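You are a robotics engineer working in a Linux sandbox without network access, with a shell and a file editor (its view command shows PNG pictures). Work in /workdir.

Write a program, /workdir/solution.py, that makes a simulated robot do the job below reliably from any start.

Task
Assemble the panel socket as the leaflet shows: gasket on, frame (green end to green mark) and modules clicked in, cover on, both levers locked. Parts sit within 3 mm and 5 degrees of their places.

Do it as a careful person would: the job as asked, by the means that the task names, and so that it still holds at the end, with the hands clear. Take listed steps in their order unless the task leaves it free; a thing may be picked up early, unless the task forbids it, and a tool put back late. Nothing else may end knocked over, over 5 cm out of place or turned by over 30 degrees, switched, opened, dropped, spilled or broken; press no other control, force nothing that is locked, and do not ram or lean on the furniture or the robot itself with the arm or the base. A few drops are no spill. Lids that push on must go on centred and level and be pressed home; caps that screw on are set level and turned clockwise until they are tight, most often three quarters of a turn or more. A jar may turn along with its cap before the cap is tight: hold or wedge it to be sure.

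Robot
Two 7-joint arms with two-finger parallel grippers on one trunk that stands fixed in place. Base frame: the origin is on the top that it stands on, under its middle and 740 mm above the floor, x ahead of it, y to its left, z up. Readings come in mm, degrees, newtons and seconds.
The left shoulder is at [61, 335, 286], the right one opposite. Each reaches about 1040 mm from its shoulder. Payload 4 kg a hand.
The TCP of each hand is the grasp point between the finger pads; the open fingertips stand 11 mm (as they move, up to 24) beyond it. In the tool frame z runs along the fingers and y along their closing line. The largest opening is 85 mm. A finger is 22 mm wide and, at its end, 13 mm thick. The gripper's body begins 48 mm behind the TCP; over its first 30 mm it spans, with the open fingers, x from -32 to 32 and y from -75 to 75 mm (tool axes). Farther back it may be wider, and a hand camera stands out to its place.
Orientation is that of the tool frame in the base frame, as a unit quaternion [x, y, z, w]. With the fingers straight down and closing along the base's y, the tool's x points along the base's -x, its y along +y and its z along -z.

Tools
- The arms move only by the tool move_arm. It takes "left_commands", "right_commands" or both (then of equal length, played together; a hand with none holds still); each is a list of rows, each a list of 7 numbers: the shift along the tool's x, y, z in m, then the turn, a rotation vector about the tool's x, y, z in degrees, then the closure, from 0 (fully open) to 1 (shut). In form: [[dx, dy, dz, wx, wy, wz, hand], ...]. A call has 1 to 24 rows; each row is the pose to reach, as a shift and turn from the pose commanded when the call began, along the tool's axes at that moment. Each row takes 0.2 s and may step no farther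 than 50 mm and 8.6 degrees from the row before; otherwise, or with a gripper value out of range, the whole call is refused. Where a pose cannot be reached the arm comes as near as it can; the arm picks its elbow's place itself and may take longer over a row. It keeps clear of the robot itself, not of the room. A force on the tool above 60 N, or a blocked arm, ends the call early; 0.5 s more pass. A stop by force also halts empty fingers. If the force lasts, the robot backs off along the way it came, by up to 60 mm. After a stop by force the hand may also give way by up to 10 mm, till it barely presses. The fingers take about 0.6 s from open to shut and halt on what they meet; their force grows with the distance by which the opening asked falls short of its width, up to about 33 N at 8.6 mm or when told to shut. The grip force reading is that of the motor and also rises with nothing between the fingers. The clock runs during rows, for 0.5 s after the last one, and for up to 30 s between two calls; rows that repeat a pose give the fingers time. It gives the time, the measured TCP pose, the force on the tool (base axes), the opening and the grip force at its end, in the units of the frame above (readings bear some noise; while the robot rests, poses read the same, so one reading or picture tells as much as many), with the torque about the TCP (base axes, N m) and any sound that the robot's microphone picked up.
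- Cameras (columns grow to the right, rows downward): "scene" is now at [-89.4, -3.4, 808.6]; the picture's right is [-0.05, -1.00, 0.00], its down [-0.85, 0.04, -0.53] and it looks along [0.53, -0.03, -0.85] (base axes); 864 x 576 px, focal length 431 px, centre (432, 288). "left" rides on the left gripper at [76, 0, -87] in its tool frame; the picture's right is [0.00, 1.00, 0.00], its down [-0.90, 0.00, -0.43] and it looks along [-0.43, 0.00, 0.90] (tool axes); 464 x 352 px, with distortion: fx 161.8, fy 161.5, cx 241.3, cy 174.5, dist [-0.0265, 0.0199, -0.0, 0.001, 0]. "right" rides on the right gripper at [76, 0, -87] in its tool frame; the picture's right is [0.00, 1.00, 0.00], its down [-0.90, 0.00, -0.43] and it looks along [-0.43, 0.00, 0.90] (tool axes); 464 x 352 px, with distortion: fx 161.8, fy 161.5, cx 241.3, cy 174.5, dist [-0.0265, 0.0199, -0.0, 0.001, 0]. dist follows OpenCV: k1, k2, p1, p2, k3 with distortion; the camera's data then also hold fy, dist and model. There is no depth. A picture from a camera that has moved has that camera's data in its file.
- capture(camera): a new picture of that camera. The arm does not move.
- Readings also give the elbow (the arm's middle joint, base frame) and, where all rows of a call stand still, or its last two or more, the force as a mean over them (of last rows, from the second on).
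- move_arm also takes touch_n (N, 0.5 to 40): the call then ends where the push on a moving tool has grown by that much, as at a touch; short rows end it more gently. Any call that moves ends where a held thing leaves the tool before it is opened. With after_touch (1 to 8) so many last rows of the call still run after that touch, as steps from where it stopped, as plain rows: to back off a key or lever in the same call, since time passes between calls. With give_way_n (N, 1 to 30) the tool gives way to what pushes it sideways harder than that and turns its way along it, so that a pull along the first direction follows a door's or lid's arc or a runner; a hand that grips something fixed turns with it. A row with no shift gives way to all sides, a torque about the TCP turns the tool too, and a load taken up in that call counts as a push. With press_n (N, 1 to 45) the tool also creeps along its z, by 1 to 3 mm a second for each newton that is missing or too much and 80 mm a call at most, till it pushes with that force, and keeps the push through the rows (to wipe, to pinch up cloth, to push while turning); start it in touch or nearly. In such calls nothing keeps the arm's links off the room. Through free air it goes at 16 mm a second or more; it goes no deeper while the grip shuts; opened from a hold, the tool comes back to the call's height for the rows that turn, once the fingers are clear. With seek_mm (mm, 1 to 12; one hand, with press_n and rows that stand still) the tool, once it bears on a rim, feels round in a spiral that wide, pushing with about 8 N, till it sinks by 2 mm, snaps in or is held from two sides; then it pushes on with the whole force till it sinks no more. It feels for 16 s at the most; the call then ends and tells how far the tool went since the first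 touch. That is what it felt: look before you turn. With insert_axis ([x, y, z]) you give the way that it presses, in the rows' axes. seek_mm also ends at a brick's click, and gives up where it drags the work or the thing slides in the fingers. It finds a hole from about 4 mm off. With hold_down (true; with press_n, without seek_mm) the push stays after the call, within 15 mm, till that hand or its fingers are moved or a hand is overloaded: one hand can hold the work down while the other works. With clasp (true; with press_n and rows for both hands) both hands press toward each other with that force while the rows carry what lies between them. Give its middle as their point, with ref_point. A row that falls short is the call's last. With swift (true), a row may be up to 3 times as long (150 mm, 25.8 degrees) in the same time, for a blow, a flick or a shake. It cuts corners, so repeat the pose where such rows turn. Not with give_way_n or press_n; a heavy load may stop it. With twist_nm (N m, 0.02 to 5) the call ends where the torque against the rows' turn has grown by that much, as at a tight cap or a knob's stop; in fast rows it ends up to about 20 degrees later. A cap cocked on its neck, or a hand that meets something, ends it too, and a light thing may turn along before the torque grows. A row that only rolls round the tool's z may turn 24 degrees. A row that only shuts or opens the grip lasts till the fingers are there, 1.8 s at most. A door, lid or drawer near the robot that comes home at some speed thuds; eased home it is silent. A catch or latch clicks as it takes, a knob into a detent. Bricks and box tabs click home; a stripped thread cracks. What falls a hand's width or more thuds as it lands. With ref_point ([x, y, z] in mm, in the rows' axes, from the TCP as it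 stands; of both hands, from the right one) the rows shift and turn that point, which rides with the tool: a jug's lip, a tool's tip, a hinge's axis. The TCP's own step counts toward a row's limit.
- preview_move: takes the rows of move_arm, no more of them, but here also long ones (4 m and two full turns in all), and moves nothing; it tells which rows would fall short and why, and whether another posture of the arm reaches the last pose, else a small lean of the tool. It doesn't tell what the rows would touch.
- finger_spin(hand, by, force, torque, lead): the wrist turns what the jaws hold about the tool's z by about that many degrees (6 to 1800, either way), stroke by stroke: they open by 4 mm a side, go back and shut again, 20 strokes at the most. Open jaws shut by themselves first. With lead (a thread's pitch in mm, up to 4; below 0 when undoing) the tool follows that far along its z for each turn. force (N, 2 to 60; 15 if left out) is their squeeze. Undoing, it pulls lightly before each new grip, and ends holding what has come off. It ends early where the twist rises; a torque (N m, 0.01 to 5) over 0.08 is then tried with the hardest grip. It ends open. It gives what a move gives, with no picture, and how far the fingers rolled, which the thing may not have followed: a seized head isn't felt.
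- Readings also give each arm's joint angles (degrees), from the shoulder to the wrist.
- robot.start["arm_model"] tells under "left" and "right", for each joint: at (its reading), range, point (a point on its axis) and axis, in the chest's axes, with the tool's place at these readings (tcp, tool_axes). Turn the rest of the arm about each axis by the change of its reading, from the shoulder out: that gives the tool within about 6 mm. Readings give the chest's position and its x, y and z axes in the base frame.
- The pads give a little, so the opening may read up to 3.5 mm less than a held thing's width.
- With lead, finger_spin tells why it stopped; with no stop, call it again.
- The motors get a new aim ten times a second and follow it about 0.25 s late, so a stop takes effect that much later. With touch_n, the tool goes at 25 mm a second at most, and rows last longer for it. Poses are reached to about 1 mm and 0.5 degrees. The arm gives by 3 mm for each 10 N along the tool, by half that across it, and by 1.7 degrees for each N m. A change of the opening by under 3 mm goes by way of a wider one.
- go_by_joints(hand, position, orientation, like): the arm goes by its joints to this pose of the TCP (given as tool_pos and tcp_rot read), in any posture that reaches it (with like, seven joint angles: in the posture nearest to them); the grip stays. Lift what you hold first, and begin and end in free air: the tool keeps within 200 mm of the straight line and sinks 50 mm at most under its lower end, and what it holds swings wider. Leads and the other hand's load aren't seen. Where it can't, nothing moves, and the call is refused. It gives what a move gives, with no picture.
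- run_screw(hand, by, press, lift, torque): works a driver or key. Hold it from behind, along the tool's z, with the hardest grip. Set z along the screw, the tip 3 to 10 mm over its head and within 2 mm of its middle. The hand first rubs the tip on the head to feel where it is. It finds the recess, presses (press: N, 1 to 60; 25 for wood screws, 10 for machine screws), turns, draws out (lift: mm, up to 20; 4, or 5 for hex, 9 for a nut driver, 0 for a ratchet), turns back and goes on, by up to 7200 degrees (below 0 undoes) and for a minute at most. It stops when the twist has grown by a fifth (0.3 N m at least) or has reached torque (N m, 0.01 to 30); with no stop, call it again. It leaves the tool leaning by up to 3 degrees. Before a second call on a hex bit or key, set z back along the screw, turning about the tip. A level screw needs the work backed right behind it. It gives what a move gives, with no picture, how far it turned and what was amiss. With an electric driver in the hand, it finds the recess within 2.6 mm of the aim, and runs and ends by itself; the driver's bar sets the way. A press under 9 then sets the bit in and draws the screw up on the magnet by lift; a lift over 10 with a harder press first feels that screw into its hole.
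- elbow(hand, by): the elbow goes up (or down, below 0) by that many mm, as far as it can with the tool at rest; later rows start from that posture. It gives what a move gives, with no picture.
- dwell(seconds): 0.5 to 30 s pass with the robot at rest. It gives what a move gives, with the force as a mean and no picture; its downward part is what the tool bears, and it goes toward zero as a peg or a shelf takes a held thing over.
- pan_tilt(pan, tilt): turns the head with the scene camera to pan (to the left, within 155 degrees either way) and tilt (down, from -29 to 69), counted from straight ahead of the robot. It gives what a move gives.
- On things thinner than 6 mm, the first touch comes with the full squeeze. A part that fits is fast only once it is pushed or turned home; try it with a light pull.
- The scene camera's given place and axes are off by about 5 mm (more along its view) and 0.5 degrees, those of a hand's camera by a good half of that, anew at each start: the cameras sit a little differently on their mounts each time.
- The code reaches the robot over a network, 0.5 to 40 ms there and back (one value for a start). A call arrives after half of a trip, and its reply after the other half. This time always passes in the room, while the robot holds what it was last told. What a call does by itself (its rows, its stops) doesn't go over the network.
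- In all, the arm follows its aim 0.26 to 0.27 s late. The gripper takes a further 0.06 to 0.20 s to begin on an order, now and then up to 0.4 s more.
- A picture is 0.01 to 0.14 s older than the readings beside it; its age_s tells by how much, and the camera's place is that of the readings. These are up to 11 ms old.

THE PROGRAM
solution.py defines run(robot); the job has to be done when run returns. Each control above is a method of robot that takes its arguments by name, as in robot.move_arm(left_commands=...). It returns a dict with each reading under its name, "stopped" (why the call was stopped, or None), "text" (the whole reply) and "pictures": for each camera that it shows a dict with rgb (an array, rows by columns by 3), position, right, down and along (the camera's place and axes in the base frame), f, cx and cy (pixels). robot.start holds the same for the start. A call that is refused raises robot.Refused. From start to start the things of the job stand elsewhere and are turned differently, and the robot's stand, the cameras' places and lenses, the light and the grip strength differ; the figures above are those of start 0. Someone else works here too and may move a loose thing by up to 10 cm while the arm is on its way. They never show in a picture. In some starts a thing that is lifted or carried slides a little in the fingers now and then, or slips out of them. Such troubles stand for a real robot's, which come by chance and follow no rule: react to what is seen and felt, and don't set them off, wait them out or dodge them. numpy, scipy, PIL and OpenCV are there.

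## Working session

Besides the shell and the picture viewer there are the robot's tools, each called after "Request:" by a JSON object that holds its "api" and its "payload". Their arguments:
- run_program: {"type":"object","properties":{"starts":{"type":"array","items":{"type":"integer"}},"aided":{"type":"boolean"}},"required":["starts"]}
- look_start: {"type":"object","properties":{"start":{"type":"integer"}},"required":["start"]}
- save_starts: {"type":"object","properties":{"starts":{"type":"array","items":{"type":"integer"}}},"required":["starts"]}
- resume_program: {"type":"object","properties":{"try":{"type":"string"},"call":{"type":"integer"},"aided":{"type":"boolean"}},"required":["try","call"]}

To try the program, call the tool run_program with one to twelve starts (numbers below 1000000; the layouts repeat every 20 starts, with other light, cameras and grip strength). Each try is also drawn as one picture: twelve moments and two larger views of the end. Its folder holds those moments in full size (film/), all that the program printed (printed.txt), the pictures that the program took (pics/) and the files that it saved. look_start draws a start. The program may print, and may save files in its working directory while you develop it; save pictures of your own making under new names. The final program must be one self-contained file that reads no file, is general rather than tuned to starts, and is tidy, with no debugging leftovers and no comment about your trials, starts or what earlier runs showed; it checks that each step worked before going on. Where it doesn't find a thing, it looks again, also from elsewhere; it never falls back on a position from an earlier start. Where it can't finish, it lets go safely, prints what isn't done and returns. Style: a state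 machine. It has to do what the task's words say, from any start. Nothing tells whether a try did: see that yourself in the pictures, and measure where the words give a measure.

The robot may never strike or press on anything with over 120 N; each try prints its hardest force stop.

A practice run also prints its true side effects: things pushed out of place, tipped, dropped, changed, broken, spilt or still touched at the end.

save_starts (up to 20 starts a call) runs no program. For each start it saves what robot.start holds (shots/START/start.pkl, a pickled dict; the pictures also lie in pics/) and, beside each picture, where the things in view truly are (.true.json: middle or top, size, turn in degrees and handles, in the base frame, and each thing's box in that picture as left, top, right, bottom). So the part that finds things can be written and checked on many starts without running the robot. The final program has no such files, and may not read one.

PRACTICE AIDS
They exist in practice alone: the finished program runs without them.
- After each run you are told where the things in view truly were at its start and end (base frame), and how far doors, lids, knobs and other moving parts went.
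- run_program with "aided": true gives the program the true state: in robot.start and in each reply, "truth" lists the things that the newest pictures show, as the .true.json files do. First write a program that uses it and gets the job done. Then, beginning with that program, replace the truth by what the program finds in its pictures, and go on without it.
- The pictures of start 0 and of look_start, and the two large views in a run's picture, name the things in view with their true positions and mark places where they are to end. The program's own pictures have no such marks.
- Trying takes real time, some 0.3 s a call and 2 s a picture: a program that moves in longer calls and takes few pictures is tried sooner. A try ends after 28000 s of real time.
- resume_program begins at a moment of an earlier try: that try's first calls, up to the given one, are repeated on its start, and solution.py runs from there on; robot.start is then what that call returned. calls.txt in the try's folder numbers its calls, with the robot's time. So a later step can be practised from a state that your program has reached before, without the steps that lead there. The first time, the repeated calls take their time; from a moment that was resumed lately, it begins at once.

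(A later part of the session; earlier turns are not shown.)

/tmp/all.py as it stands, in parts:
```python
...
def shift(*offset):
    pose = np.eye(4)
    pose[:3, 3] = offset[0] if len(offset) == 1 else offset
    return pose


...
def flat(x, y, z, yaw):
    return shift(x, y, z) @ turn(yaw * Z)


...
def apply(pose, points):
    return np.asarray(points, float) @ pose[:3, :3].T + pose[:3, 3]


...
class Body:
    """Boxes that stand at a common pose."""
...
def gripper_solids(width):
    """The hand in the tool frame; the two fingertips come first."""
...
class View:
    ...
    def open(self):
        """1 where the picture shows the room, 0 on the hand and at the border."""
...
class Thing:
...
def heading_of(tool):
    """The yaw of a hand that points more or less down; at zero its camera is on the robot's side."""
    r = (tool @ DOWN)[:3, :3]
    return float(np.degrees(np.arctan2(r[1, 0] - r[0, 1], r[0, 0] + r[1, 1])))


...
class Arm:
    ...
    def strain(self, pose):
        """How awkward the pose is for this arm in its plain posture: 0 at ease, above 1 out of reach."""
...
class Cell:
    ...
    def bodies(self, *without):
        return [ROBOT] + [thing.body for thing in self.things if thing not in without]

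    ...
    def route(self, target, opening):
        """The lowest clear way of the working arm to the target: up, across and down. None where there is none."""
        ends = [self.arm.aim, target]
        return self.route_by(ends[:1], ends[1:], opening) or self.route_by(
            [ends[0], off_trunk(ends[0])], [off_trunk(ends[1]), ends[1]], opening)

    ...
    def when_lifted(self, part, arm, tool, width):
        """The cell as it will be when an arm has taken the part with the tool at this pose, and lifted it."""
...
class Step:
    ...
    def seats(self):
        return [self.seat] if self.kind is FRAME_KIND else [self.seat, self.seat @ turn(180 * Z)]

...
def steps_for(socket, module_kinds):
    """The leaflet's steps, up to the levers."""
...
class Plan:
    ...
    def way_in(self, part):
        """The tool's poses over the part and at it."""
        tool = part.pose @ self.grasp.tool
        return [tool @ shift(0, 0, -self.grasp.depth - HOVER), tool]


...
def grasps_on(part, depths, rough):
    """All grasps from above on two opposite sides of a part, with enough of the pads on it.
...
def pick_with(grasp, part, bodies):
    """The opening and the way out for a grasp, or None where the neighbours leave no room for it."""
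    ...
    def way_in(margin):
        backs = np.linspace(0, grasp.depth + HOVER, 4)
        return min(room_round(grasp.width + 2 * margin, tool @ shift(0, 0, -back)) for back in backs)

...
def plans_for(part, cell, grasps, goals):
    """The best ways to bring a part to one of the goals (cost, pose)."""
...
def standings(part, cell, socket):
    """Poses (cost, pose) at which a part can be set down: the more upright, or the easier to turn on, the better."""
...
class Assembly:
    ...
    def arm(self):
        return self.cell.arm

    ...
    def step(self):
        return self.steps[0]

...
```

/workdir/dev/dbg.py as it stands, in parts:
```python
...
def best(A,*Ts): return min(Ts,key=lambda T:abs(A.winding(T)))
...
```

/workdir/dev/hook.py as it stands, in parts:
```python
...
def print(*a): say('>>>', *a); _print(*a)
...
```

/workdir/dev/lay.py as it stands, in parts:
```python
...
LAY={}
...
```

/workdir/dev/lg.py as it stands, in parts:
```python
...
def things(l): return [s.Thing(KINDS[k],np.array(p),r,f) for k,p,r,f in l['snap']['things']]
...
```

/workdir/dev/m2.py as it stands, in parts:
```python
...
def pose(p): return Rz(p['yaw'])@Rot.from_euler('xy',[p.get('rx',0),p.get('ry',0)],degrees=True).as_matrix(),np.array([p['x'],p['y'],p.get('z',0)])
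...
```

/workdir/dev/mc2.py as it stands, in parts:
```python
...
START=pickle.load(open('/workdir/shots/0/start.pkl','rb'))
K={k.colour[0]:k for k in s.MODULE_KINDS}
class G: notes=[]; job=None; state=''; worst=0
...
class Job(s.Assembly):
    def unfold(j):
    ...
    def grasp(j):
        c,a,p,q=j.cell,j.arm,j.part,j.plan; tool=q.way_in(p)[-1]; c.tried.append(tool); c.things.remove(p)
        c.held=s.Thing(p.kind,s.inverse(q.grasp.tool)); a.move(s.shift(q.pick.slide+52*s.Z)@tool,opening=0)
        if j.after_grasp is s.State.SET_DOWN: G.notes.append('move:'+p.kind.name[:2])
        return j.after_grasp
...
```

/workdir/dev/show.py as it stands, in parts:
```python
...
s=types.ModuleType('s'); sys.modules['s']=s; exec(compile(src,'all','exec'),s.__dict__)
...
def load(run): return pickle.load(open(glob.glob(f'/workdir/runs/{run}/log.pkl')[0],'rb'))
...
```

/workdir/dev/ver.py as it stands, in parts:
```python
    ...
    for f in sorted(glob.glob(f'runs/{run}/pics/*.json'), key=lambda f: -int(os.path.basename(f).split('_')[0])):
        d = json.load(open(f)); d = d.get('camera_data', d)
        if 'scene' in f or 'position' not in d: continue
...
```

```bash
cd /workdir; cat src/a_geometry.py src/b_shapes.py; cat dev/lay.py; cat dev/hook.py
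```

```text
import itertools
from collections import Counter
from copy import copy
from dataclasses import dataclass
from enum import Enum, auto
from functools import cached_property

import cv2
import numpy as np
from scipy.spatial.transform import Rotation

# ======================================================================== geometry
# Poses are 4x4 matrices; lengths are in mm and angles in degrees.

X, Y, Z = np.eye(3)


def shift(*offset):
    pose = np.eye(4)
    pose[:3, 3] = offset[0] if len(offset) == 1 else offset
    return pose


def pose_of(position, rotation):
    pose = shift(position)
    pose[:3, :3] = rotation.as_matrix()
    return pose


def turn(rotvec):
    pose = np.eye(4)
    pose[:3, :3] = cv2.Rodrigues(np.radians(np.asarray(rotvec, float)))[0]
    return pose


def turn_about(point, rotvec):
    return shift(point) @ turn(rotvec) @ shift(-np.asarray(point, float))


def flat(x, y, z, yaw):
    return shift(x, y, z) @ turn(yaw * Z)


def inverse(pose):
    result = np.eye(4)
    result[:3, :3] = pose[:3, :3].T
    result[:3, 3] = -pose[:3, 3] @ pose[:3, :3]
    return result


def apply(pose, points):
    return np.asarray(points, float) @ pose[:3, :3].T + pose[:3, 3]


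def rotvec_between(start, end):
    """The turn from one pose to another, about the base's axes."""
    return Rotation.from_matrix(end[:3, :3] @ start[:3, :3].T).as_rotvec(degrees=True)


def angle_between(start, end):
    return float(np.linalg.norm(rotvec_between(start, end)))


def distance(start, end):
    return float(np.linalg.norm(end[:3, 3] - start[:3, 3]))


def blend(start, end, share):
    pose = turn(share * rotvec_between(start, end)) @ start
    pose[:3, 3] = (1 - share) * start[:3, 3] + share * end[:3, 3]
    return pose


def at_height(pose, height):
    return shift(0, 0, height - pose[2, 3]) @ pose


def yaw_of(pose):
    return float(np.degrees(np.arctan2(pose[1, 0], pose[0, 0])))


def unit(vector):
    return vector / (np.linalg.norm(vector, axis=-1, keepdims=True) + 1e-9)


def box(x, y, z):
    """A box as its low and high corner; a single number stands for a span centred on zero."""
    spans = [(-span / 2, span / 2) if np.isscalar(span) else sorted(span) for span in (x, y, z)]
    return np.array(spans, float).T


def corners(solid):
    return np.array(list(itertools.product(*solid.T)))


def crosses(solids, starts, end):
    """Which of the lines from the starts to the end pass through one of the boxes."""
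    ray = (end - starts)[:, None]
    ray[np.abs(ray) < 1e-6] = 1e-6
    low, high = ((solids[:, side] - starts[:, None]) / ray for side in (0, 1))
    enter, leave = np.minimum(low, high).max(axis=2), np.maximum(low, high).min(axis=2)
    return ((enter < leave) & (leave > 0) & (enter < 1)).any(axis=1)


@dataclass(eq=False)
class Body:
    """Boxes that stand at a common pose."""
    solids: np.ndarray
    pose: np.ndarray

    def extent(self, axes):
        """The middle and the half length of each box along each of the axes."""
        middle = apply(self.pose, self.solids.mean(axis=1)) @ axes.T
        return middle, (self.solids[:, 1] - self.solids[:, 0]) / 2 @ np.abs(axes @ self.pose[:3, :3]).T

    def lowest(self):
        middle, half = self.extent(Z[None])
        return float((middle - half).min())

    def highest(self):
        middle, half = self.extent(Z[None])
        return float((middle + half).max())

    def gap(self, other):
        """The width of the gap between two bodies, by separating axes; below zero where they overlap."""
        mine, theirs = self.pose[:3, :3].T, other.pose[:3, :3].T
        axes = np.vstack([mine, theirs, unit(np.cross(mine[:, None], theirs).reshape(-1, 3) + 1e-4 * Z)])
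        (middle, half), (other_middle, other_half) = self.extent(axes), other.extent(axes)
        return float((np.abs(middle[:, None] - other_middle) - half[:, None] - other_half).max(axis=2).min())

    def hides(self, points, eye, margin):
        """Which points the body, grown by the margin, hides from the eye."""
        back = inverse(self.pose)
        points, eye, solids = apply(back, points), apply(back, eye), self.solids + [[-margin], [margin]]
        hidden = crosses(np.array([[solids[:, 0].min(axis=0), solids[:, 1].max(axis=0)]]), points, eye)
        if len(solids) > 1 and hidden.any():
            hidden[hidden] = crosses(solids, points[hidden], eye)
        return hidden

# ======================================================================== shapes
# Each shape has its origin under its middle, with z up.

class Shape:
    """What a thing looks like: solid boxes, and points on the edges that show in a picture."""

    def __init__(self, solids, spacing):
        self.solids = self.shell = np.array(solids)  # a hollow thing's shell is less than its solids
        self.pins = []  # boxes that stand out from it, which the fingers have to keep off
        self.spacing = spacing
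        low, high = self.solids[:, 0].min(axis=0), self.solids[:, 1].max(axis=0)
        self.middle, self.span, self.size = (low + high) / 2, high - low, max(high - low)
        self.corners = corners(np.array([low, high]))
        self.point, self.along, self.inward = (np.zeros((0, 3)) for _ in range(3))
        self.faces = np.zeros((0, 2, 3))
        self.contrast = np.zeros(0)
        self.outline_only = np.zeros(0, bool)
        self.swatch = np.zeros((0, 3))
        self.swatch_face = np.zeros((0, 3))
        self.swatch_colour = np.zeros(0, str)

    def add_swatches(self, xs, ys, zs, face=Z, colour=""):
        """Points of a face at which the thing's own colour shows, or the one that is named."""
        points = np.array(list(itertools.product(xs, ys, zs)), float)
        self.swatch = np.vstack([self.swatch, points])
        self.swatch_face = np.vstack([self.swatch_face, [face] * len(points)])
        self.swatch_colour = np.append(self.swatch_colour, [colour] * len(points))
        return self

    def add_edge(self, start, end, faces, inward, contrast=0, outline_only=False):
        """contrast is 1 where the inward side is the brighter one, -1 where it is darker, else 0."""
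        start, end = np.array(start, float), np.array(end, float)
        count = max(1, round(np.linalg.norm(end - start) / self.spacing) - 1)
        shares = np.arange(1, count + 1)[:, None] / (count + 1)
        self.point = np.vstack([self.point, start + shares * (end - start)])
        self.along = np.vstack([self.along, [unit(end - start)] * count])
        self.inward = np.vstack([self.inward, [inward] * count])
        self.faces = np.vstack([self.faces, [faces] * count])
        self.contrast = np.append(self.contrast, [contrast] * count)
        self.outline_only = np.append(self.outline_only, [outline_only] * count)

    def add_box(self, solid, hollow=False, **style):
        """The edges of a box, or the two rims of an upright opening."""
        for axis, (a, b) in itertools.product(range(3), itertools.product((0, 1), repeat=2)):
            if hollow and axis == 2:
                continue
            i, j = [k for k in range(3) if k != axis]
            ends = solid.copy()
            ends[:, i], ends[:, j] = solid[a, i], solid[b, j]
            faces = np.array([np.eye(3)[i] * (2 * a - 1) * (-1 if hollow else 1), np.eye(3)[j] * (2 * b - 1)])
            self.add_edge(*ends, faces, -faces.sum(axis=0), **style)
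        return self

    def add_rectangle(self, x, y, z, contrast=0, pose=np.eye(4)):
        """A mark on a face, or the mouth of a pocket."""
        (x0, y0, _), (x1, y1, _) = box(x, y, 0)
        ring = apply(pose, [(x0, y0, z), (x1, y0, z), (x1, y1, z), (x0, y1, z)])
        for start, end in zip(ring, np.roll(ring, -1, axis=0)):
            up = pose[:3, 2]
            self.add_edge(start, end, [up, up], np.cross(up, unit(end - start)), contrast)
        return self


SLOT_X = (np.arange(6) - 2.5) * 17.5
MARK_Y, MARK_Z = -45.8, 12.8
SHOULDER_Z, COLLAR_Z = 62.0, 75.0
LEVER_PIVOT, OPEN_BAR, LOCKED_BAR = (40, 0, 52), (82.5, 0, 49), (72.2, 0, 80)
LEVER_WIDTH, LEVER_SWING, BAR_RADIUS = 61.0, 45.0, 5.5
MODULE_SIZE = np.array([15.0, 30.0, 34.0])
HOLE_PITCH = 4.9
FRAME_HEIGHT, COVER_HEIGHT = 22.0, 41.0
LEAFLET_COLUMN = 100.5


def walls(x, y, z, thickness):
    """Four boxes that form a ring of this outer size."""
    return ([box((end * x / 2, end * (x / 2 - thickness)), y, z) for end in (-1, 1)]
            + [box(x, (side * y / 2, side * (y / 2 - thickness)), z) for side in (-1, 1)])


def socket_shape():
    solids = [box(150, 120, (0, 11)), box(108, (-55, -37), (0, MARK_Z - 1)), box(134, 62, (0, 36)),
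              box(124, 52, (0, SHOULDER_Z))]
    for end in (-1, 1):
        solids += [box((end * 55.2, end * 58), 44, (0, COLLAR_Z - 2)),
                   box(116, (end * 18.8, end * 22), (0, COLLAR_Z - 2)),
                   box((end * 77, end * 89), 60, (43, 55))]
        for side in (-1, 1):
            solids += [box((end * 33, end * 89), (side * 26, side * 30.5), (43, 62)),
                       box((end * 58, end * 78), (side * 26, side * 33), (55, 79)),
                       box((end * 59, end * 69), (side * 42, side * 52), (0, 16))]
    shape = Shape(solids, 2.5)
    shape.add_rectangle(149.1, 119.2, 10.7, contrast=-1)
    shape.add_rectangle(109.8, 37.0, 73.2, contrast=-1)
    for x in SLOT_X:
        shape.add_rectangle((x - 7.2, x + 7.2), (MARK_Y - 7.1, MARK_Y + 7.1), MARK_Z, contrast=1)
    return shape.add_swatches(np.linspace(-65, 65, 7), (-56, 42, 53), [11])


def gasket_shape():
    shape = Shape(walls(124, 52, (0, 5), 3.6), 3)
    shape.add_box(box(124, 52, (0, 5)), contrast=-1, outline_only=True)
    shape.add_box(box(116.8, 44.8, (0, 5)), hollow=True, contrast=-1, outline_only=True)
    for face in (Z, -Z, Y, -Y, X):
        shape.add_swatches(np.linspace(-50, 50, 6), (-24.2, 24.2), [3], face)
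        shape.add_swatches((-60.2, 60.2), (-14, 0, 14), [3], face)
    return shape


def frame_shape():
    body = box(108.6, 36.6, (0, FRAME_HEIGHT))
    shape = Shape([body], 3).add_box(body, outline_only=True)
    for x in SLOT_X:
        shape.add_rectangle((x - 7.7, x + 7.7), 31, FRAME_HEIGHT - 0.3, contrast=-1)
    for side in (-1, 1):
        shape.add_swatches(SLOT_X, [side * 18.3], (5, 17), side * Y, "metal")
        shape.add_swatches((51.5, 52.5, 53.5), [side * 18.3], (15, 19), side * Y, "green")
    shape.add_swatches(SLOT_X, (-10, 10), [0], -Z, "metal").add_swatches([-54.3], (-10, 0, 10), (5, 17), -X, "metal")
    shape.add_swatches([54.3], (-13, -8, 8, 13), (15, 19), X, "green")
    return shape.add_swatches(SLOT_X, (-9, 0, 9), [FRAME_HEIGHT])


def block_shape(x, y, z, spacing, inset, ribs=0):
    solid = box(x, y, (0, z))
    shape = Shape([solid] + [box(x - 25, y - 25, (z, z + ribs))] * (ribs > 0), spacing).add_box(solid)
    for axis, side in itertools.product(range(3), (0, 1)):
        spans = list(np.linspace(solid[0] + inset, solid[1] - inset, 3).T)
        spans[axis] = [solid[side, axis]]
        shape.add_swatches(*spans, face=np.eye(3)[axis] * (2 * side - 1))
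    return shape


def cover_shape():
    """A box that is open below, with pins for the levers."""
    shape = block_shape(124, 52, 38.2, 3, 7, ribs=COVER_HEIGHT - 38.2)
    shape.add_rectangle(117, 45, 0, contrast=-1, pose=turn(180 * X))
    shape.pins = [box((end * 37, end * 43), 64, (7, 13)) for end in (-1, 1)]
    shape.shell = np.array(walls(124, 52, (0, 38), 3.5) + [box(124, 52, (36, 38))])
    shape.swatch_colour = np.where(shape.swatch_face[:, 2] < 0, "shade", "")
    return shape


def signal_module_shape():
    """White on a white table, it shows best by the holes in its top."""
    shape = block_shape(*MODULE_SIZE, 2, 2.2)
    for x, y in itertools.product((-3, 3), HOLE_PITCH * np.arange(-2, 3)):
        shape.add_rectangle((x - 1.1, x + 1.1), (y - 1.1, y + 1.1), MODULE_SIZE[2], contrast=-1)
    return shape


def board_shape():
    shape = Shape([box(144, 230, (0, 4)), box((-40, -32), 230, (0, 14)), box((32, 40), 230, (0, 14))], 6)
    return shape.add_rectangle(144, 230, 3).add_swatches((-60, -20, 20, 60), np.linspace(-103, 103, 6), [4])


def leaflet_shape():
    """In the frame of its leaning face, from the middle of its lower edge. It has eight pictures in a ruled grid."""
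    shape = Shape([box(436, (-8, 305), (-60, 0)), box(436, (0, 190), (-170, 0))], 8).add_rectangle(420, (0, 297), 0)
    for x in LEAFLET_COLUMN * np.arange(-1, 2):
        shape.add_edge((x, 6, 0), (x, 268, 0), [Z, Z], X)
    for y in (137.5, 268.5):
        shape.add_edge((-201, y, 0), (201, y, 0), [Z, Z], Y)
    return shape.add_swatches(np.add.outer(LEAFLET_COLUMN * np.arange(-1.5, 2), (-22, 0, 22)).ravel(),
                              (40, 70, 170, 200), [0])


ROBOT = Body(np.array([box(100, 100, (0, 100)), box((-130, 110), 70, (100, 170)), box((-150, 30), 90, (100, 700)),
                       box((10, 110), (280, 380), (0, 340)), box((10, 110), (-280, -380), (0, 340))]), np.eye(4))
LEAFLET = leaflet_shape()
LEAFLET_SHEET = np.array(list(itertools.product(range(-220, 221, 4), range(-8, 305, 4), [0])))
LEAFLET_RIDGE = np.array([(x, 297, 0) for x in range(-210, 211, 20)])
BOARD = board_shape()
STAND = block_shape(140, 130, 6, 6, 10, ribs=6)
SOCKET = socket_shape()
GASKET = gasket_shape()
FRAME = frame_shape()
COVER = cover_shape()
MODULE = block_shape(*MODULE_SIZE, 2, 2.2)
SIGNAL_MODULE = signal_module_shape()


def fingertip_reach(width):
    """How far the fingertips stand beyond the TCP at this opening."""
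    return float(np.sqrt(57.5 ** 2 - (width / 2 - 5.7) ** 2) - 33.2)


def gripper_solids(width):
    """The hand in the tool frame; the two fingertips come first."""
    tip, pad = fingertip_reach(width), width / 2
    layers = [(22, 0, 13, tip - 38, tip), (27, 5, 21, tip - 45, tip - 24), (30, 2, 32, tip - 60, tip - 39)]
    solids = [box(x, (side * (pad + inner), side * (pad + outer)), (back, front))
              for x, inner, outer, back, front in layers for side in (-1, 1)]
    solids += [box(40, (side * max(pad - 12, 0), side * (pad + 32)), (-90, tip - 50)) for side in (-1, 1)]
    solids += [box(40, 136, (-90, -50)), box(76, 90, (-140, -64)),
               box((38, 98), 36, (-125, -70)), box((0, 88), 100, (-180, -130)), box(90, 90, (-350, -140))]
    return np.array(solids)

from lg import *
import glob
LAY={}
for f in sorted(glob.glob('/workdir/runs/0[23]*/snaps.pkl')):
    if f.split('/')[-2][:3] in ('021','036'): continue
    S=pickle.load(open(f,'rb')); st=int(f.split('start')[1].split('/')[0])
    if S and S[0]['left']==9 and len(S[0]['things'])==13: LAY[st%20]=S[0]
if __name__=='__main__':
    for k in sorted(LAY):
        T=things(dict(snap=LAY[k])); S=T[0].pose; r=lambda t:s.apply(s.inverse(S),t.middle).round().astype(int)
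        print(k,S[:2,3].round(),round(s.yaw_of(S)),' '.join(f'{t.kind.name[:2]}{r(t)[0]},{r(t)[1]}' for t in T[1:]))


# ---- development hooks
import pickle, time, traceback
np.set_printoptions(suppress=True, precision=1, linewidth=200)
LOG = []
class Dev:
    sups = []; job = None; truth = []; t = 0; calls = 0; last = None; state = ''
OUT = open('dev.txt', 'w')
_print = print
def say(*a): _print(f'[{Dev.calls} {Dev.t:.0f}s]', *a, file=OUT, flush=True)
def print(*a): say('>>>', *a); _print(*a)
JOINTS = []
def tilt_of(pose): return float(np.degrees(np.arccos(np.clip(pose[2, 2], -1, 1))))
def fmt(T): return f"{T[:3,3].round(1)} r{rotvec_between(np.eye(4),T).round(1)}"
def rel(T): return inverse(Dev.job.socket.pose) @ T
def snapshot(job):
    c = job.cell
    kinds = [SOCKET_KIND, LEAFLET_KIND, BOARD_KIND, STAND_KIND, FRAME_KIND, COVER_KIND, GASKET_KIND, *MODULE_KINDS]
    return dict(things=[(kinds.index(t.kind), t.pose.tolist(), t.rating, t.fitted) for t in c.things], floor=c.floor,
                arm=c.arms.index(c.arm), arms=[(a.aim.tolist(), a.mount.tolist(), a.opening) for a in c.arms],
                left=len(job.steps or []), levers=dict(job.open_levers), calls=Dev.calls,
                part=c.things.index(job.part) if job.part in c.things else None,
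                held=c.held and (kinds.index(c.held.kind), c.held.pose.tolist()))
def restore(job, d):
    c = job.cell
    kinds = [SOCKET_KIND, LEAFLET_KIND, BOARD_KIND, STAND_KIND, FRAME_KIND, COVER_KIND, GASKET_KIND, *MODULE_KINDS]
    c.things = [Thing(kinds[k], np.array(p), r, f) for k, p, r, f in d['things']]; c.floor = d['floor']; c.arm = c.arms[d['arm']]
    for a, (aim, mount, opening) in zip(c.arms, d['arms']): a.aim, a.mount, a.opening = np.array(aim), np.array(mount), opening
    for a in c.arms: a.ridge = apply(c.things[1].pose, LEAFLET_RIDGE)
    job.socket = c.things[0]; c.leaflet = c.things[1]; K = {k.colour[0]: k for k in MODULE_KINDS}
    job.steps = steps_for(job.socket.pose, [K[x] for x in 'owbwpy'])[9 - d['left']:]; job.open_levers = d['levers']; Dev.calls = d['calls']
class Spy:
    def __init__(s, robot): s.r = robot; s.start = robot.start; s.Refused = robot.Refused
    def __getattr__(s, k):
        f = getattr(s.r, k)
        def call(**kw):
            Dev.calls += 1
            r = f(**kw); Dev.t = r.get('t', Dev.t); Dev.last = r
            if 'left_joint angles' in r: JOINTS.append((Dev.calls, k, *[[r[a + x] for x in ('_tool_pos', '_tcp_rot', '_joint angles', '_elbow')] for a in ('left', 'right')]))
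            if k == 'elbow': a = kw['hand']; p = [x for x in Dev.job.cell.arms if x.side == a][0]; say('    elbow', a, round(kw['by']), np.round(np.subtract(r[a + '_elbow'], p.elbow)), np.round(r[a + '_tool_pos'] - p.pose[:3, 3], 1), np.round(r[a + '_joint angles']), r['text'][-90:].replace('\n', ' ') if r[a + '_elbow'][2] - p.elbow[2] < kw['by'] - 20 else '')
            if k == 'capture': Dev.truth = r.get('truth', [])
            if k == 'preview_move' and any('fall short' in x for x in r): say('   preview:', r['text'][:260].replace('\n', ' '))
            if 'left the tool' in str(r.get('stopped')): say('    LOST', r['text'][:400].replace('\n', ' '), fmt(rel(Dev.job.arm.aim)), apply(inverse(Dev.job.socket.pose), r[Dev.job.arm.side + '_tool_pos']), Dev.state)
            if r.get('stopped') or r.get('heard'): say('   ', k, r.get('heard') or '', (r.get('stopped') or '').split('): ')[-1][:60])
            return r
        return call
def true_of(thing, pose=None):
    m = apply(thing.pose if pose is None else pose, thing.kind.shape.middle); w = thing.kind.name.split()[0]
    c = [t for t in Dev.truth if w in t['name'] and (w != 'socket')]
    if not c: return ''
    t = min(c, key=lambda t: np.linalg.norm(m - t['centre']))
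    return f"err{(m - t['centre']).round(1)} tilt{t.get('tilt')}"
def wrap(cls, name, after=None, before=None):
    f = getattr(cls, name)
    def g(self, *a, **k):
        x = before(self, *a, **k) if before else None
        r = f(self, *a, **k)
        if after: after(self, r, x, *a, **k)
        return r
    setattr(cls, name, g)
def keepview(self, r, x, picture, arm=None):
    LOG.append(dict(tag=Dev.state, calls=Dev.calls, png=cv2.imencode('.png', self.rgb.astype(np.uint8))[1], f=self.focal, c=self.centre, lens=self.lens, tool=getattr(self, 'tool', None),
                    mount=arm and arm.mount, side=arm and arm.side, width=arm and arm.width, placed=getattr(self, 'placed', None), truth=Dev.truth, snap=snapshot(Dev.job)))
wrap(View, '__init__', keepview)
SNAPS = []
def enter(name):
    def before(self):
        Dev.state = name
        if name == 'choose': SNAPS.append(snapshot(self)); say('CHOOSE', self.steps[0].kind.name if self.steps else '', f'cpu{time.process_time():.0f}')
    return before
def report(name):
    def after(self, r, x):
        p = self.part
        if name == 'leaflet': say('located', fmt(self.socket.pose), [round(t.rating, 2) for t in self.cell.things], [(apply(self.cell.things[1].pose @ turn(-60 * X), (0, 95, 0))[:2] - t['centre'][:2]).round() for t in Dev.truth if t['name'] == 'leaflet'])
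        if name == 'calibrate': say('socket', fmt(self.socket.pose), [fmt(inverse(NOMINAL_MOUNT) @ a.mount) for a in self.cell.arms], ''.join(s.kind.name[0] for s in self.steps))
        if name == 'survey': say('survey', ' '.join(f'{t.kind.name[:3]}{t.rating:.2f}{rel(shift(t.middle))[:2,3].round().astype(int)}' for t in self.cell.things))
        if name == 'orient': say('  look', p.kind.name, f'{p.rating:.2f}', rel(shift(p.middle))[:3, 3].round(), f'tilt{tilt_of(p.pose):.0f}', true_of(p), len(self.views))
        if name == 'approach' and r is State.GRASP:
            q = self.plan; say('  plan', q.arm.side, self.after_grasp.name, f'cost{q.cost:.1f} g{q.grasp.cost:.1f} p{q.pick.cost:.1f} w{q.grasp.width} open{q.pick.opening} d{q.grasp.depth:.1f} lean{180-tilt_of(p.pose@q.grasp.tool):.0f} slide{q.pick.slide}')
        if name == 'press': say('  pressed', r.name, self.arm.heard_snap)
        if name in ('check', 'lock', 'search', 'set_down', 'recover'): say('  ', name, '->', r.name, true_of(p) if name == 'check' else '')
    return after
for st in State: wrap(Assembly, st.name.lower(), report(st.name.lower()), enter(st.name.lower()))
wrap(Assembly, 'inspect', lambda s, r, x: say('    in hand', fmt(shift(-apply(x, s.cell.held.kind.shape.middle)) @ s.cell.held.pose @ shift(s.cell.held.kind.shape.middle) @ inverse(shift(-x[:3, 3]) @ x)), f'w{s.arm.width} sup{Dev.sups[0]:.2f}/{max(Dev.sups):.2f}', true_of(s.cell.held, s.arm.pose @ s.cell.held.pose)), lambda s: (Dev.sups.clear(), s.cell.held.pose.copy())[1])
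def moved(self, r, x, *a, **k):
    j = Dev.job
    if Dev.state == 'lock' and k.get('touch_n') == 35: say('    arc', self.width, self.force)
    if Dev.state == 'insert' and (k.get('step') == 1.5 or 'seek_mm' in k): say('    seek to' if 'seek_mm' in k else '    down to', f'{j.height_over(j.step.seat):.1f}', self.force, (inverse(j.step.seat) @ self.pose @ j.cell.held.pose)[:2, 3])
    if Dev.state == 'press' and k.get('touch_n'): say('    press', f'{self.pose[2,3]-j.step.seat[2,3]-j.step.top-fingertip_reach(0):.1f}', self.force)
wrap(Arm, 'move', moved)
_fit = fit_shape
def fit_shape(*a, **k):
    f = _fit(*a, **k)
    if 'axes' in k: Dev.sups.append(f.support)
    elif Dev.state in ('check', 'calibrate') or Dev.state == 'grasp' and len(a[2]) == 1 or Dev.state == 'locate' and len(a) == 4: say('    fit', Dev.state, f'{f.support:.2f}', fmt(inverse(a[1]) @ f.pose))
    return f
_lr = lever_reach
def lever_reach(end, view):
    r = _lr(end, view); say('    lever reach', r, apply(inverse(end), view.camera[:3, 3]), [t.get('now') for t in Dev.truth if 'lever' in t['name']]); return r
_holes = holes_on
def holes_on(m, v, o):
    r = _holes(m, v, o)
    if m.pose[2, 2] < .7 or not r or r < .07: say('    holes', m.pose[:3, 2].round(1), r and round(r, 3))
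    return r
_find = find
def find(kind, *a, **k):
    r = _find(kind, *a, **k)
    if Dev.state == 'search' or Dev.state == 'look' and (not r or r[0].rating < SURE): say('    found', ' | '.join(f'{t.rating:.2f} t{tilt_of(t.pose):.0f} {true_of(t)}' for t in r[:3]))
    return r
RESUME = None
def run(robot):
    job = Dev.job = Assembly(Spy(robot)); Dev.state = ''
    if RESUME:
        restore(job, RESUME); job.unfold = lambda: State.CHOOSE
    try: job.run()
    except Exception: traceback.print_exc(); print(traceback.format_exc())
    print('troubles', job.troubles, 'moves', job.moves, f'cpu{time.process_time():.0f}', __import__('resource').getrusage(0).ru_maxrss // 1024, 'MB')
    pickle.dump(LOG, open('log.pkl', 'wb')); pickle.dump(SNAPS, open('snaps.pkl', 'wb')); pickle.dump(JOINTS, open('joints.pkl', 'wb'))
```

```bash
cd /workdir; ls runs/042_start122/pics/*.png | sed 's/.*\///' | sort -n | tail -45 | tr '\n' ' '; echo; awk 'NR>425 && NR<520' runs/042_start122/calls.txt | tr '\n' ';'; ls runs/042_start122/film
```

```text
317_right.png 323_right.png 327_right.png 345_right.png 350_right.png 354_right.png 360_right.png 364_right.png 378_right.png 382_right.png 386_right.png 393_right.png 397_right.png 418_right.png 422_right.png 426_right.png 431_right.png 435_right.png 451_right.png 455_right.png 461_right.png 474_right.png 479_right.png 483_right.png 487_right.png 502_right.png 507_right.png 522_right.png 526_right.png 540_right.png 544_right.png 559_right.png 563_right.png 578_right.png 582_right.png 596_right.png 600_right.png 615_right.png 619_right.png 634_right.png 638_right.png 653_right.png 657_right.png 671_right.png 675_right.png 
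426 645.1 s preview_move;427 650.5 s move_arm;428 654.3 s move_arm;429 656.1 s elbow;430 657.1 s dwell;431 657.1 s capture;432 657.4 s preview_move;433 659.5 s move_arm;434 660.6 s dwell;435 660.6 s capture;436 662.4 s preview_move;437 664.6 s move_arm;438 665.6 s dwell;439 665.6 s capture;440 665.9 s preview_move;441 669.9 s move_arm;442 670.9 s dwell;443 671.0 s capture;444 702.0 s dwell;445 703.5 s move_arm;446 703.9 s preview_move;447 709.3 s move_arm;448 713.1 s move_arm;449 714.6 s elbow;450 715.6 s move_arm;451 722.1 s go_by_joints;452 723.5 s preview_move;453 728.9 s move_arm;454 733.1 s move_arm;455 734.8 s elbow;456 735.9 s dwell;457 735.9 s capture;458 736.2 s preview_move;459 740.1 s move_arm;460 741.2 s dwell;461 741.2 s capture;462 772.2 s dwell;463 773.8 s move_arm;464 774.1 s preview_move;465 779.5 s move_arm;466 783.3 s move_arm;467 784.7 s elbow;468 785.6 s move_arm;469 792.1 s go_by_joints;470 793.3 s preview_move;471 798.7 s move_arm;472 803.0 s move_arm;473 804.7 s elbow;474 805.7 s dwell;475 805.8 s capture;476 806.1 s preview_move;477 810.1 s move_arm;478 811.1 s dwell;479 811.1 s capture;480 842.2 s dwell;481 843.7 s move_arm;482 844.1 s preview_move;483 849.5 s move_arm;484 853.3 s move_arm;485 854.2 s move_arm;486 860.5 s go_by_joints;487 861.6 s preview_move;488 867.0 s move_arm;489 871.2 s move_arm;490 873.0 s elbow;491 874.0 s dwell;492 874.1 s capture;493 874.3 s preview_move;494 878.3 s move_arm;495 879.3 s dwell;496 879.3 s capture;497 910.4 s dwell;498 911.9 s move_arm;499 912.3 s preview_move;500 917.7 s move_arm;501 921.5 s move_arm;502 922.9 s elbow;503 923.8 s move_arm;504 930.2 s go_by_joints;505 931.3 s preview_move;506 936.6 s move_arm;507 940.9 s move_arm;508 942.6 s elbow;509 943.7 s dwell;510 943.7 s capture;511 944.0 s preview_move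;512 947.9 s move_arm;513 949.0 s dwell;514 949.0 s capture;515 980.0 s dwell;516 981.6 s move_arm;517 982.0 s preview_move;518 987.3 s move_arm;519 991.1 s move_arm;00_0s.png
01_34s.png
02_77s.png
03_122s.png
04_214s.png
05_293s.png
06_409s.png
07_562s.png
08_780s.png
09_980s.png
10_1188s.png
11_1386s.png
```

```bash
cd /workdir; python3 - <<'E'
import cv2,numpy as np,json
run='042_start122'
t=[]
for n in [455,461,474,479,483,487]:
    im=cv2.imread(f'runs/{run}/pics/{n:03d}_right.png'); cv2.putText(im,f'{n}',(3,14),0,.5,(0,0,255),1); t.append(im)
    d=json.load(open(f'runs/{run}/pics/{n:03d}_right.json')); d=d.get('camera_data',d); print(n,np.round(d['position']),np.round(d['along'],2))
a=np.vstack([np.hstack(t[:3]),np.hstack(t[3:])])
im=cv2.imread(f'runs/{run}/film/11_1386s.png'); print(im.shape)
cv2.imwrite('/tmp/w.png',a)
h,w=im.shape[:2]
cv2.imwrite('/tmp/w2.png',cv2.resize(im[int(h*.5):,int(w*.1):int(w*.65)],None,fx=2.5,fy=2.5,interpolation=cv2.INTER_CUBIC))
E
cat dev/lg.py
```

```text
455 [160. 189. 202.] [ 0.01 -0.43 -0.9 ]
461 [ 20. 165. 172.] [ 0.55 -0.04 -0.83]
474 [ 87. 202. 200.] [ 0.43  0.   -0.9 ]
479 [ 89. 117. 200.] [ 0.43  0.   -0.9 ]
483 [ 24. 166. 192.] [ 0.43  0.   -0.9 ]
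487 [ 95. 239. 192.] [-0.   -0.43 -0.9 ]
(400, 640, 3)
import sys; sys.path.insert(0,'/workdir/dev')
from t3 import *
KINDS=[s.SOCKET_KIND,s.LEAFLET_KIND,s.BOARD_KIND,s.STAND_KIND,s.FRAME_KIND,s.COVER_KIND,s.GASKET_KIND,*s.MODULE_KINDS]
def logs(run):
    L=load(run); last={l['side']:l['mount'] for l in L}
    for l in L: l['view']=mkview(l,last[l['side']] if l['tag'] in('calibrate','locate') else None)
    lf=[l['truth'] for l in L if any(t['name']=='leaflet' for t in l['truth'])][0]
    for l in L:
        T=l['snap']['things']
        if len(T)>1:
            if run.startswith('021'): T[1]=(1,leaflet(lf).tolist(),.5,False)
            if l['side'] and hasattr(s,'LEAFLET_SHEET'): l['view'].ignore(s.apply(np.array(T[1][1]),s.LEAFLET_SHEET))
    return L
def things(l): return [s.Thing(KINDS[k],np.array(p),r,f) for k,p,r,f in l['snap']['things']]
def held(l):
    h=l['snap']['held']; return h and s.Thing(KINDS[h[0]],l['tool']@np.array(h[1]))
def at(L,a,b=None): return [l for l in L if a<=l['calls']<=(b or a)]
def crop(v,p,r):
    c=v.project(np.array(p,float)).astype(int); H,W=v.rgb.shape[:2]; c=np.clip(c,r,[W-r,H-r]); return (c[0]-r,c[1]-r,c[0]+r,c[1]+r)
def fmt(T): return f"{T[:3,3].round(1)} r{s.rotvec_between(np.eye(4),T).round(1)}"
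import types
def cell_from(l,st):
    start=pickle.load(open(f'/workdir/shots/{st%20}/start.pkl','rb')); c=s.Cell(types.SimpleNamespace(start=start)); d=l['snap']
    c.things=things(l); c.floor=d['floor']; c.arm=c.arms[d['arm']]
    for a,(aim,mount,op) in zip(c.arms,d['arms']): a.aim,a.mount,a.opening,a.width=np.array(aim),np.array(mount),op,op; a.pose=a.aim
    return c
_cf=cell_from
def cell_from(l,st):
    c=_cf(l,st)
    if len(c.things)>1:
        c.leaflet=c.things[1]
        for a in c.arms: a.ridge=s.apply(c.leaflet.pose,s.LEAFLET_RIDGE)
    return c
```

View /tmp/w.png

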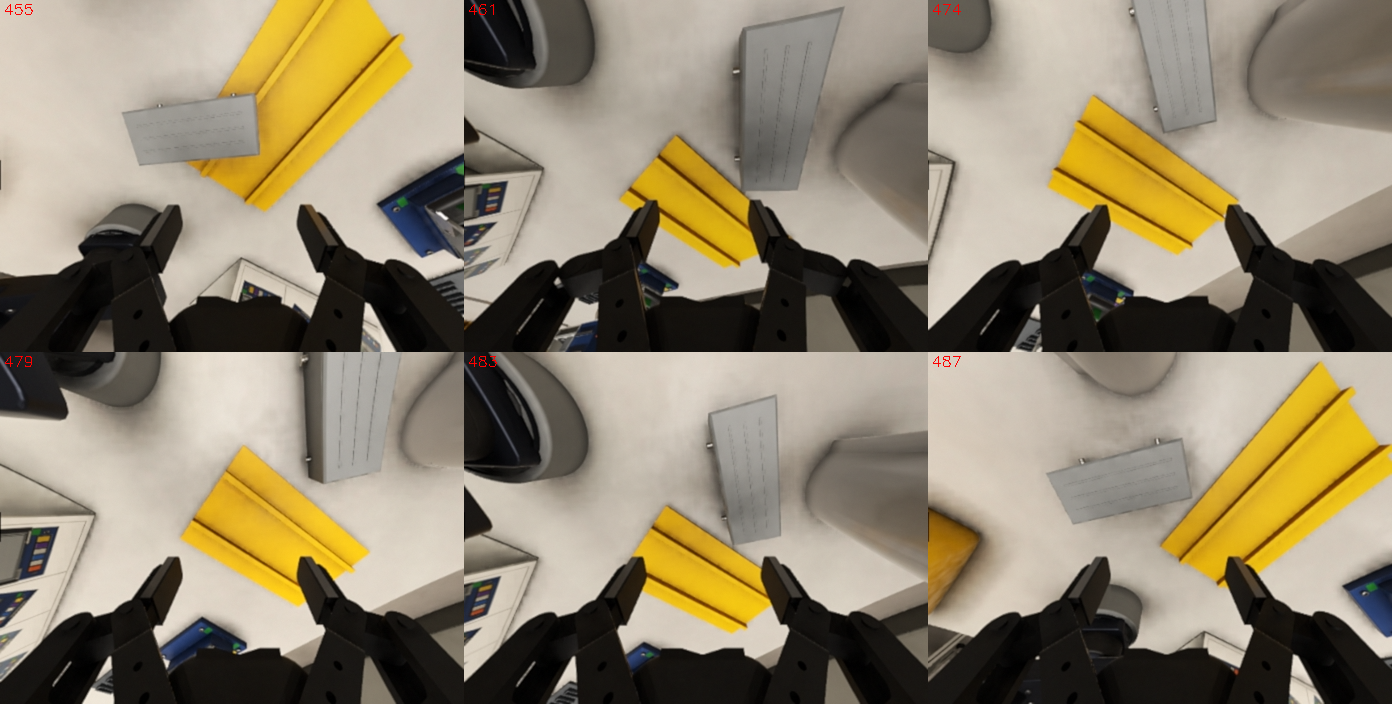

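View /tmp/w2.png

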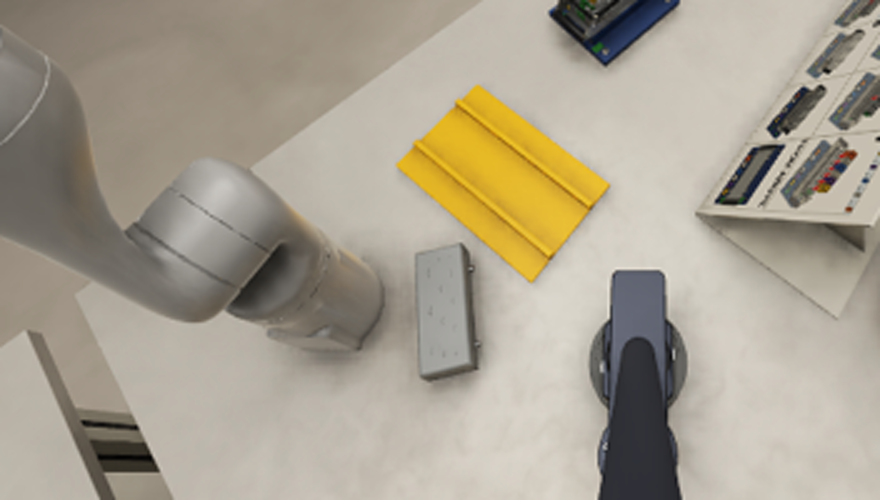

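```bash
cd /workdir/dev; export OMP_NUM_THREADS=1; sed -n 1,12p t3.py; python3 lay.py; cat > q1.py <<'E'
from mc2 import *
T=things(dict(snap=LAY[2]))
j=Job(types.SimpleNamespace(start=START,Refused=KeyError)); G.job=j
c=j.cell
for a in c.arms: a.unfold(); a.ridge=s.apply(T[1].pose,s.LEAFLET_RIDGE)
c.things=T[:4]; c.leaflet=T[1]; c.floor=0; j.socket=T[0]; c.arm=c.arms[1]
j.steps=s.steps_for(T[0].pose,[K[x] for x in 'owbwpy'])[-1:]
p=s.Thing(s.COVER_KIND,s.flat(52,209,0,13)); c.things.append(p); j.part=p
for name,gr,goals in (('fit',list(s.grasps_on(p,j.step.depths,False)),[(0,x) for x in j.step.seats()]),('move',list(s.grasps_on(p,(10,15,22,30),True)),s.standings(p,c,j.socket))):
    cnt=collections.Counter(); best=[]
    for g in gr:
        tool=p.pose@g.tool
        st=[a.strain(tool) for a in c.arms]
        gap=s.Body(s.gripper_solids(g.width),tool).gap(s.ROBOT)
        pick=s.pick_with(g,p,c.bodies(p)) if min(st)<1 else None
        cnt[('strain' if min(st)>=1 else 'gap' if gap<0 else 'pick' if not pick else 'ok')]+=1
        if min(st)<1: best.append((round(gap,1),np.round(st,2).tolist(),tool[:3,3].round().tolist(),tool[:3,2].round(2).tolist(),round(s.heading_of(tool)),pick and round(pick.cost,1)))
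    print(name,cnt)
    for b in sorted(best,key=lambda b:-b[0])[:8]: print('  ',b)
    t0=time.time(); P=s.plans_for(p,c,gr,goals); print(len(P),'plans',time.time()-t0)
    for q in P[:16]:
        over,tool=q.way_in(p); goal=q.goal@q.grasp.tool
        on=c.when_lifted(p,q.arm,tool,q.grasp.width).route(s.shift(0,0,40)@goal,0); c.arm=q.arm
        print('    ',q.arm.side,round(q.cost,1),tool[:3,3].round(),tool[:3,2].round(2),'on',bool(on),'to',bool(c.route(over,q.pick.opening)),q.pick.opening,q.pick.slide.round())
E
python3 q1.py
```

```text
import sys,time; sys.path.insert(0,'dev')
from show import *
np.set_printoptions(suppress=True,precision=1,linewidth=200)
KN={'gasket':s.GASKET_KIND,'socket cover':s.COVER_KIND,'module frame':s.FRAME_KIND,'module stand':s.STAND_KIND,'ribbed parts board':s.BOARD_KIND}
def kind_of(n): return KN.get(n) or {k.colour:k for k in s.MODULE_KINDS}.get(n.split()[0] if n.endswith('module') else '')
def err(th,T):
    c=[t for t in T if kind_of(t['name']) is th.kind]
    if not c: return 'n/a'
    t=min(c,key=lambda t:np.linalg.norm(th.middle-t['centre']))
    d=th.middle-t['centre']
    if np.linalg.norm(d)>25: return f'FALSE{th.middle.round(0)}'
    tl=s.tilt_of(th.pose); tl=min(tl,180-tl)
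0 [460. -35.] 45 le28,420 bo254,16 st-235,30 fr83,150 co242,60 ga290,-61 or-86,111 ye-340,87 bl-99,201 pu-106,-80 wh-200,-80 wh96,34
1 [530.  36.] 45 le82,415 bo253,77 st-236,30 fr253,83 co252,168 ga253,-2 or-152,204 ye153,-79 bl-263,174 pu-252,243 wh72,80 wh0,178
2 [460.  36.] 135 le-88,404 bo272,81 st-235,30 fr191,-107 co330,154 ga283,-3 or-158,-111 ye-281,-106 bl-162,128 pu-76,-92 wh46,78 wh-9,93
3 [460.  35.] 135 le-44,371 bo257,17 st-235,30 fr-42,100 co380,89 ga234,-65 or-128,110 ye-237,149 bl-60,-102 pu-153,163 wh-15,-96 wh-101,-49
4 [389.  35.] 135 le-120,350 bo232,102 st-235,30 fr199,-116 co316,137 ga237,11 or-11,-74 ye-312,129 bl-45,141 pu-117,70 wh-63,82 wh-252,-102
5 [530. -35.] 135 le-56,407 bo259,51 st-235,30 fr67,162 co320,64 ga257,-34 or-128,35 ye-151,221 bl-125,118 pu-83,-109 wh-229,165 wh-131,-14
6 [460.  35.] 135 le-75,404 bo212,70 st-235,30 fr15,140 co154,156 ga204,-15 or-361,24 ye-94,89 bl47,-84 pu-36,-108 wh-164,-76 wh-330,128
7 [530. -35.] 135 le-3,417 bo231,25 st-197,32 fr245,4 co66,103 ga210,-59 or-382,43 ye-181,151 bl-165,26 pu10,221 wh-45,117 wh-9,-77
8 [530. -35.] 135 le40,403 bo188,9 st-235,30 fr98,39 co231,121 ga162,-72 or-358,-23 ye-131,-59 bl-54,121 pu22,166 wh-32,74 wh-37,-96
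10 [459. -35.] 45 le99,367 bo268,24 st-232,44 fr361,65 co133,44 ga300,-55 or-29,133 ye-348,-31 bl-184,250 pu-148,-25 wh-122,113 wh67,-110
11 [460.  36.] 135 le-114,420 bo274,61 st-236,30 fr97,-92 co80,142 ga288,-23 or-60,143 ye-285,208 bl-122,113 pu-124,64 wh-208,-79 wh-113,-64
12 [530.  36.] 45 le47,405 bo199,5 st-236,31 fr197,5 co292,137 ga189,-79 or-236,149 ye24,83 bl-279,-90 pu-128,34 wh-299,125 wh62,154
13 [530. -35.] 135 le-53,370 bo281,17 st-235,30 fr336,48 co41,88 ga269,-67 or-110,119 ye-291,161 bl-73,-106 pu-119,43 wh143,8 wh-362,62
14 [530. -35.] 135 le103,401 bo233,63 st-235,30 fr58,79 co279,118 ga239,-22 or60,184 ye-121,53 bl-135,151 pu-103,0 wh-85,133 wh-67,79
15 [530. -35.] 135 le48,415 bo267,82 st-254,61 fr347,139 co204,155 ga280,-2 or-304,-84 ye-82,122 bl-164,42 pu-119,-15 wh-129,98 wh91,85
16 [531. -35.] 135 le-41,413 bo228,71 st-235,30 fr286,67 co38,72 ga225,-14 or-74,194 ye-177,-70 bl-349,24 pu-26,193 wh86,-107 wh-98,69
17 [531. -35.] 135 le75,415 bo282,45 st-235,30 fr333,39 co103,105 ga284,-39 or-258,237 ye-15,145 bl-348,61 pu-183,179 wh-8,-88 wh-85,-96
18 [460.  36.] 135 le-28,412 bo245,88 st-236,30 fr260,146 co85,143 ga253,3 or-8,147 ye-107,-25 bl-48,185 pu-122,39 wh-81,77 wh-375,-40
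19 [459. 177.] 45 le134,419 bo260,54 st-235,30 fr261,54 co292,138 ga217,-19 or-84,136 ye105,-42 bl-99,10 pu-153,-66 wh-349,22 wh-76,189
fit Counter({'gap': 76, 'ok': 74, 'strain': 20, 'pick': 10})
   (21.4, [1.82, 0.91], [24.0, 203.0, 38.0], [0.69, 0.16, -0.71], 13, np.float64(0.0))
   (21.4, [1.82, 0.91], [24.0, 203.0, 38.0], [0.69, 0.16, -0.71], -167, np.float64(0.0))
   (21.3, [1.82, 0.91], [25.0, 203.0, 34.0], [0.69, 0.16, -0.71], 13, np.float64(0.0))
   (21.3, [1.82, 0.91], [25.0, 203.0, 34.0], [0.69, 0.16, -0.71], -167, np.float64(0.0))
   (13.9, [1.88, 1.0], [47.0, 208.0, 36.0], [0.84, 0.19, -0.5], 13, None)
   (13.9, [1.88, 1.0], [47.0, 208.0, 36.0], [0.84, 0.19, -0.5], -167, np.float64(0.0))
   (13.4, [1.88, 1.0], [47.0, 208.0, 32.0], [0.84, 0.19, -0.5], 13, None)
   (13.4, [1.88, 1.0], [47.0, 208.0, 32.0], [0.84, 0.19, -0.5], -167, np.float64(0.0))
28 plans 0.9457497596740723
     right 0.5 [ 29. 204.  37.] [ 0.  0. -1.] on True to False 68.0 [0. 0. 0.]
     right 0.5 [ 29. 204.  37.] [ 0.  0. -1.] on True to False 68.0 [0. 0. 0.]
     right 0.5 [ 29. 204.  33.] [ 0.  0. -1.] on True to False 68.0 [0. 0. 0.]
     right 0.5 [ 29. 204.  33.] [ 0.  0. -1.] on True to False 68.0 [0. 0. 0.]
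     right 0.8 [ 50. 209.  39.] [ 0.2  0.1 -1. ] on True to False 68.0 [0. 0. 0.]
     right 0.8 [ 50. 209.  39.] [ 0.2  0.1 -1. ] on True to False 68.0 [0. 0. 0.]
     right 0.9 [ 51. 209.  35.] [ 0.2  0.1 -1. ] on True to False 68.0 [0. 0. 0.]
     right 0.9 [ 51. 209.  35.] [ 0.2  0.1 -1. ] on True to False 68.0 [0. 0. 0.]
     right 0.9 [ 39. 206.  35.] [ 0.2  0.1 -1. ] on True to False 68.0 [0. 0. 0.]
     right 0.9 [ 39. 206.  35.] [ 0.2  0.1 -1. ] on True to False 68.0 [0. 0. 0.]
     right 0.9 [ 39. 206.  39.] [ 0.2  0.1 -1. ] on True to False 68.0 [0. 0. 0.]
     right 0.9 [ 39. 206.  39.] [ 0.2  0.1 -1. ] on True to False 68.0 [0. 0. 0.]
     right 1.0 [ 41. 206.  37.] [ 0.  0. -1.] on True to False 68.0 [0. 0. 0.]
     right 1.0 [ 41. 206.  37.] [ 0.  0. -1.] on True to False 68.0 [0. 0. 0.]
     right 1.0 [ 41. 206.  33.] [ 0.  0. -1.] on True to False 68.0 [0. 0. 0.]
     right 1.0 [ 41. 206.  33.] [ 0.  0. -1.] on True to False 68.0 [0. 0. 0.]
move Counter({'gap': 281, 'ok': 223, 'strain': 80, 'pick': 22})
   (28.7, [1.73, 0.79], [-4.0, 196.0, 49.0], [0.49, 0.11, -0.87], 13, np.float64(0.0))
   (28.7, [1.73, 0.79], [-4.0, 196.0, 49.0], [0.49, 0.11, -0.87], -167, np.float64(0.0))
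   (28.1, [1.73, 0.79], [-3.0, 196.0, 54.0], [0.49, 0.11, -0.87], 13, np.float64(0.0))
   (28.0, [1.73, 0.79], [-3.0, 196.0, 54.0], [0.49, 0.11, -0.87], -167, np.float64(0.0))
   (27.6, [1.73, 0.78], [-3.0, 196.0, 42.0], [0.49, 0.11, -0.87], 13, np.float64(0.0))
   (27.6, [1.73, 0.78], [-3.0, 196.0, 42.0], [0.49, 0.11, -0.87], -167, np.float64(0.0))
   (26.2, [1.72, 0.78], [-2.0, 197.0, 34.0], [0.49, 0.11, -0.87], 13, np.float64(0.0))
   (26.2, [1.72, 0.78], [-2.0, 197.0, 34.0], [0.49, 0.11, -0.87], -167, np.float64(0.0))
24 plans 1.2372570037841797
     right 3.0 [ 29. 204.  52.] [ 0.  0. -1.] on True to False 68.0 [0. 0. 0.]
     right 3.0 [ 29. 204.  52.] [ 0.  0. -1.] on True to False 68.0 [0. 0. 0.]
     right 3.0 [ 29. 204.  32.] [ 0.  0. -1.] on True to False 68.0 [0. 0. 0.]
     right 3.0 [ 29. 204.  32.] [ 0.  0. -1.] on True to False 68.0 [0. 0. 0.]
     right 3.0 [ 29. 204.  40.] [ 0.  0. -1.] on True to False 68.0 [0. 0. 0.]
     right 3.0 [ 29. 204.  40.] [ 0.  0. -1.] on True to False 68.0 [0. 0. 0.]
     right 3.0 [ 29. 204.  47.] [ 0.  0. -1.] on True to False 68.0 [0. 0. 0.]
     right 3.0 [ 29. 204.  47.] [ 0.  0. -1.] on True to False 68.0 [0. 0. 0.]
     right 3.5 [ 41. 206.  52.] [ 0.  0. -1.] on True to False 68.0 [0. 0. 0.]
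     right 3.5 [ 41. 206.  52.] [ 0.  0. -1.] on True to False 68.0 [0. 0. 0.]
     right 3.5 [ 41. 206.  32.] [ 0.  0. -1.] on True to False 68.0 [0. 0. 0.]
     right 3.5 [ 41. 206.  32.] [ 0.  0. -1.] on True to False 68.0 [0. 0. 0.]
     right 3.5 [ 41. 206.  40.] [ 0.  0. -1.] on True to False 68.0 [0. 0. 0.]
     right 3.5 [ 41. 206.  40.] [ 0.  0. -1.] on True to False 68.0 [0. 0. 0.]
     right 3.5 [ 41. 206.  47.] [ 0.  0. -1.] on True to False 68.0 [0. 0. 0.]
     right 3.5 [ 41. 206.  47.] [ 0.  0. -1.] on True to False 68.0 [0. 0. 0.]
```

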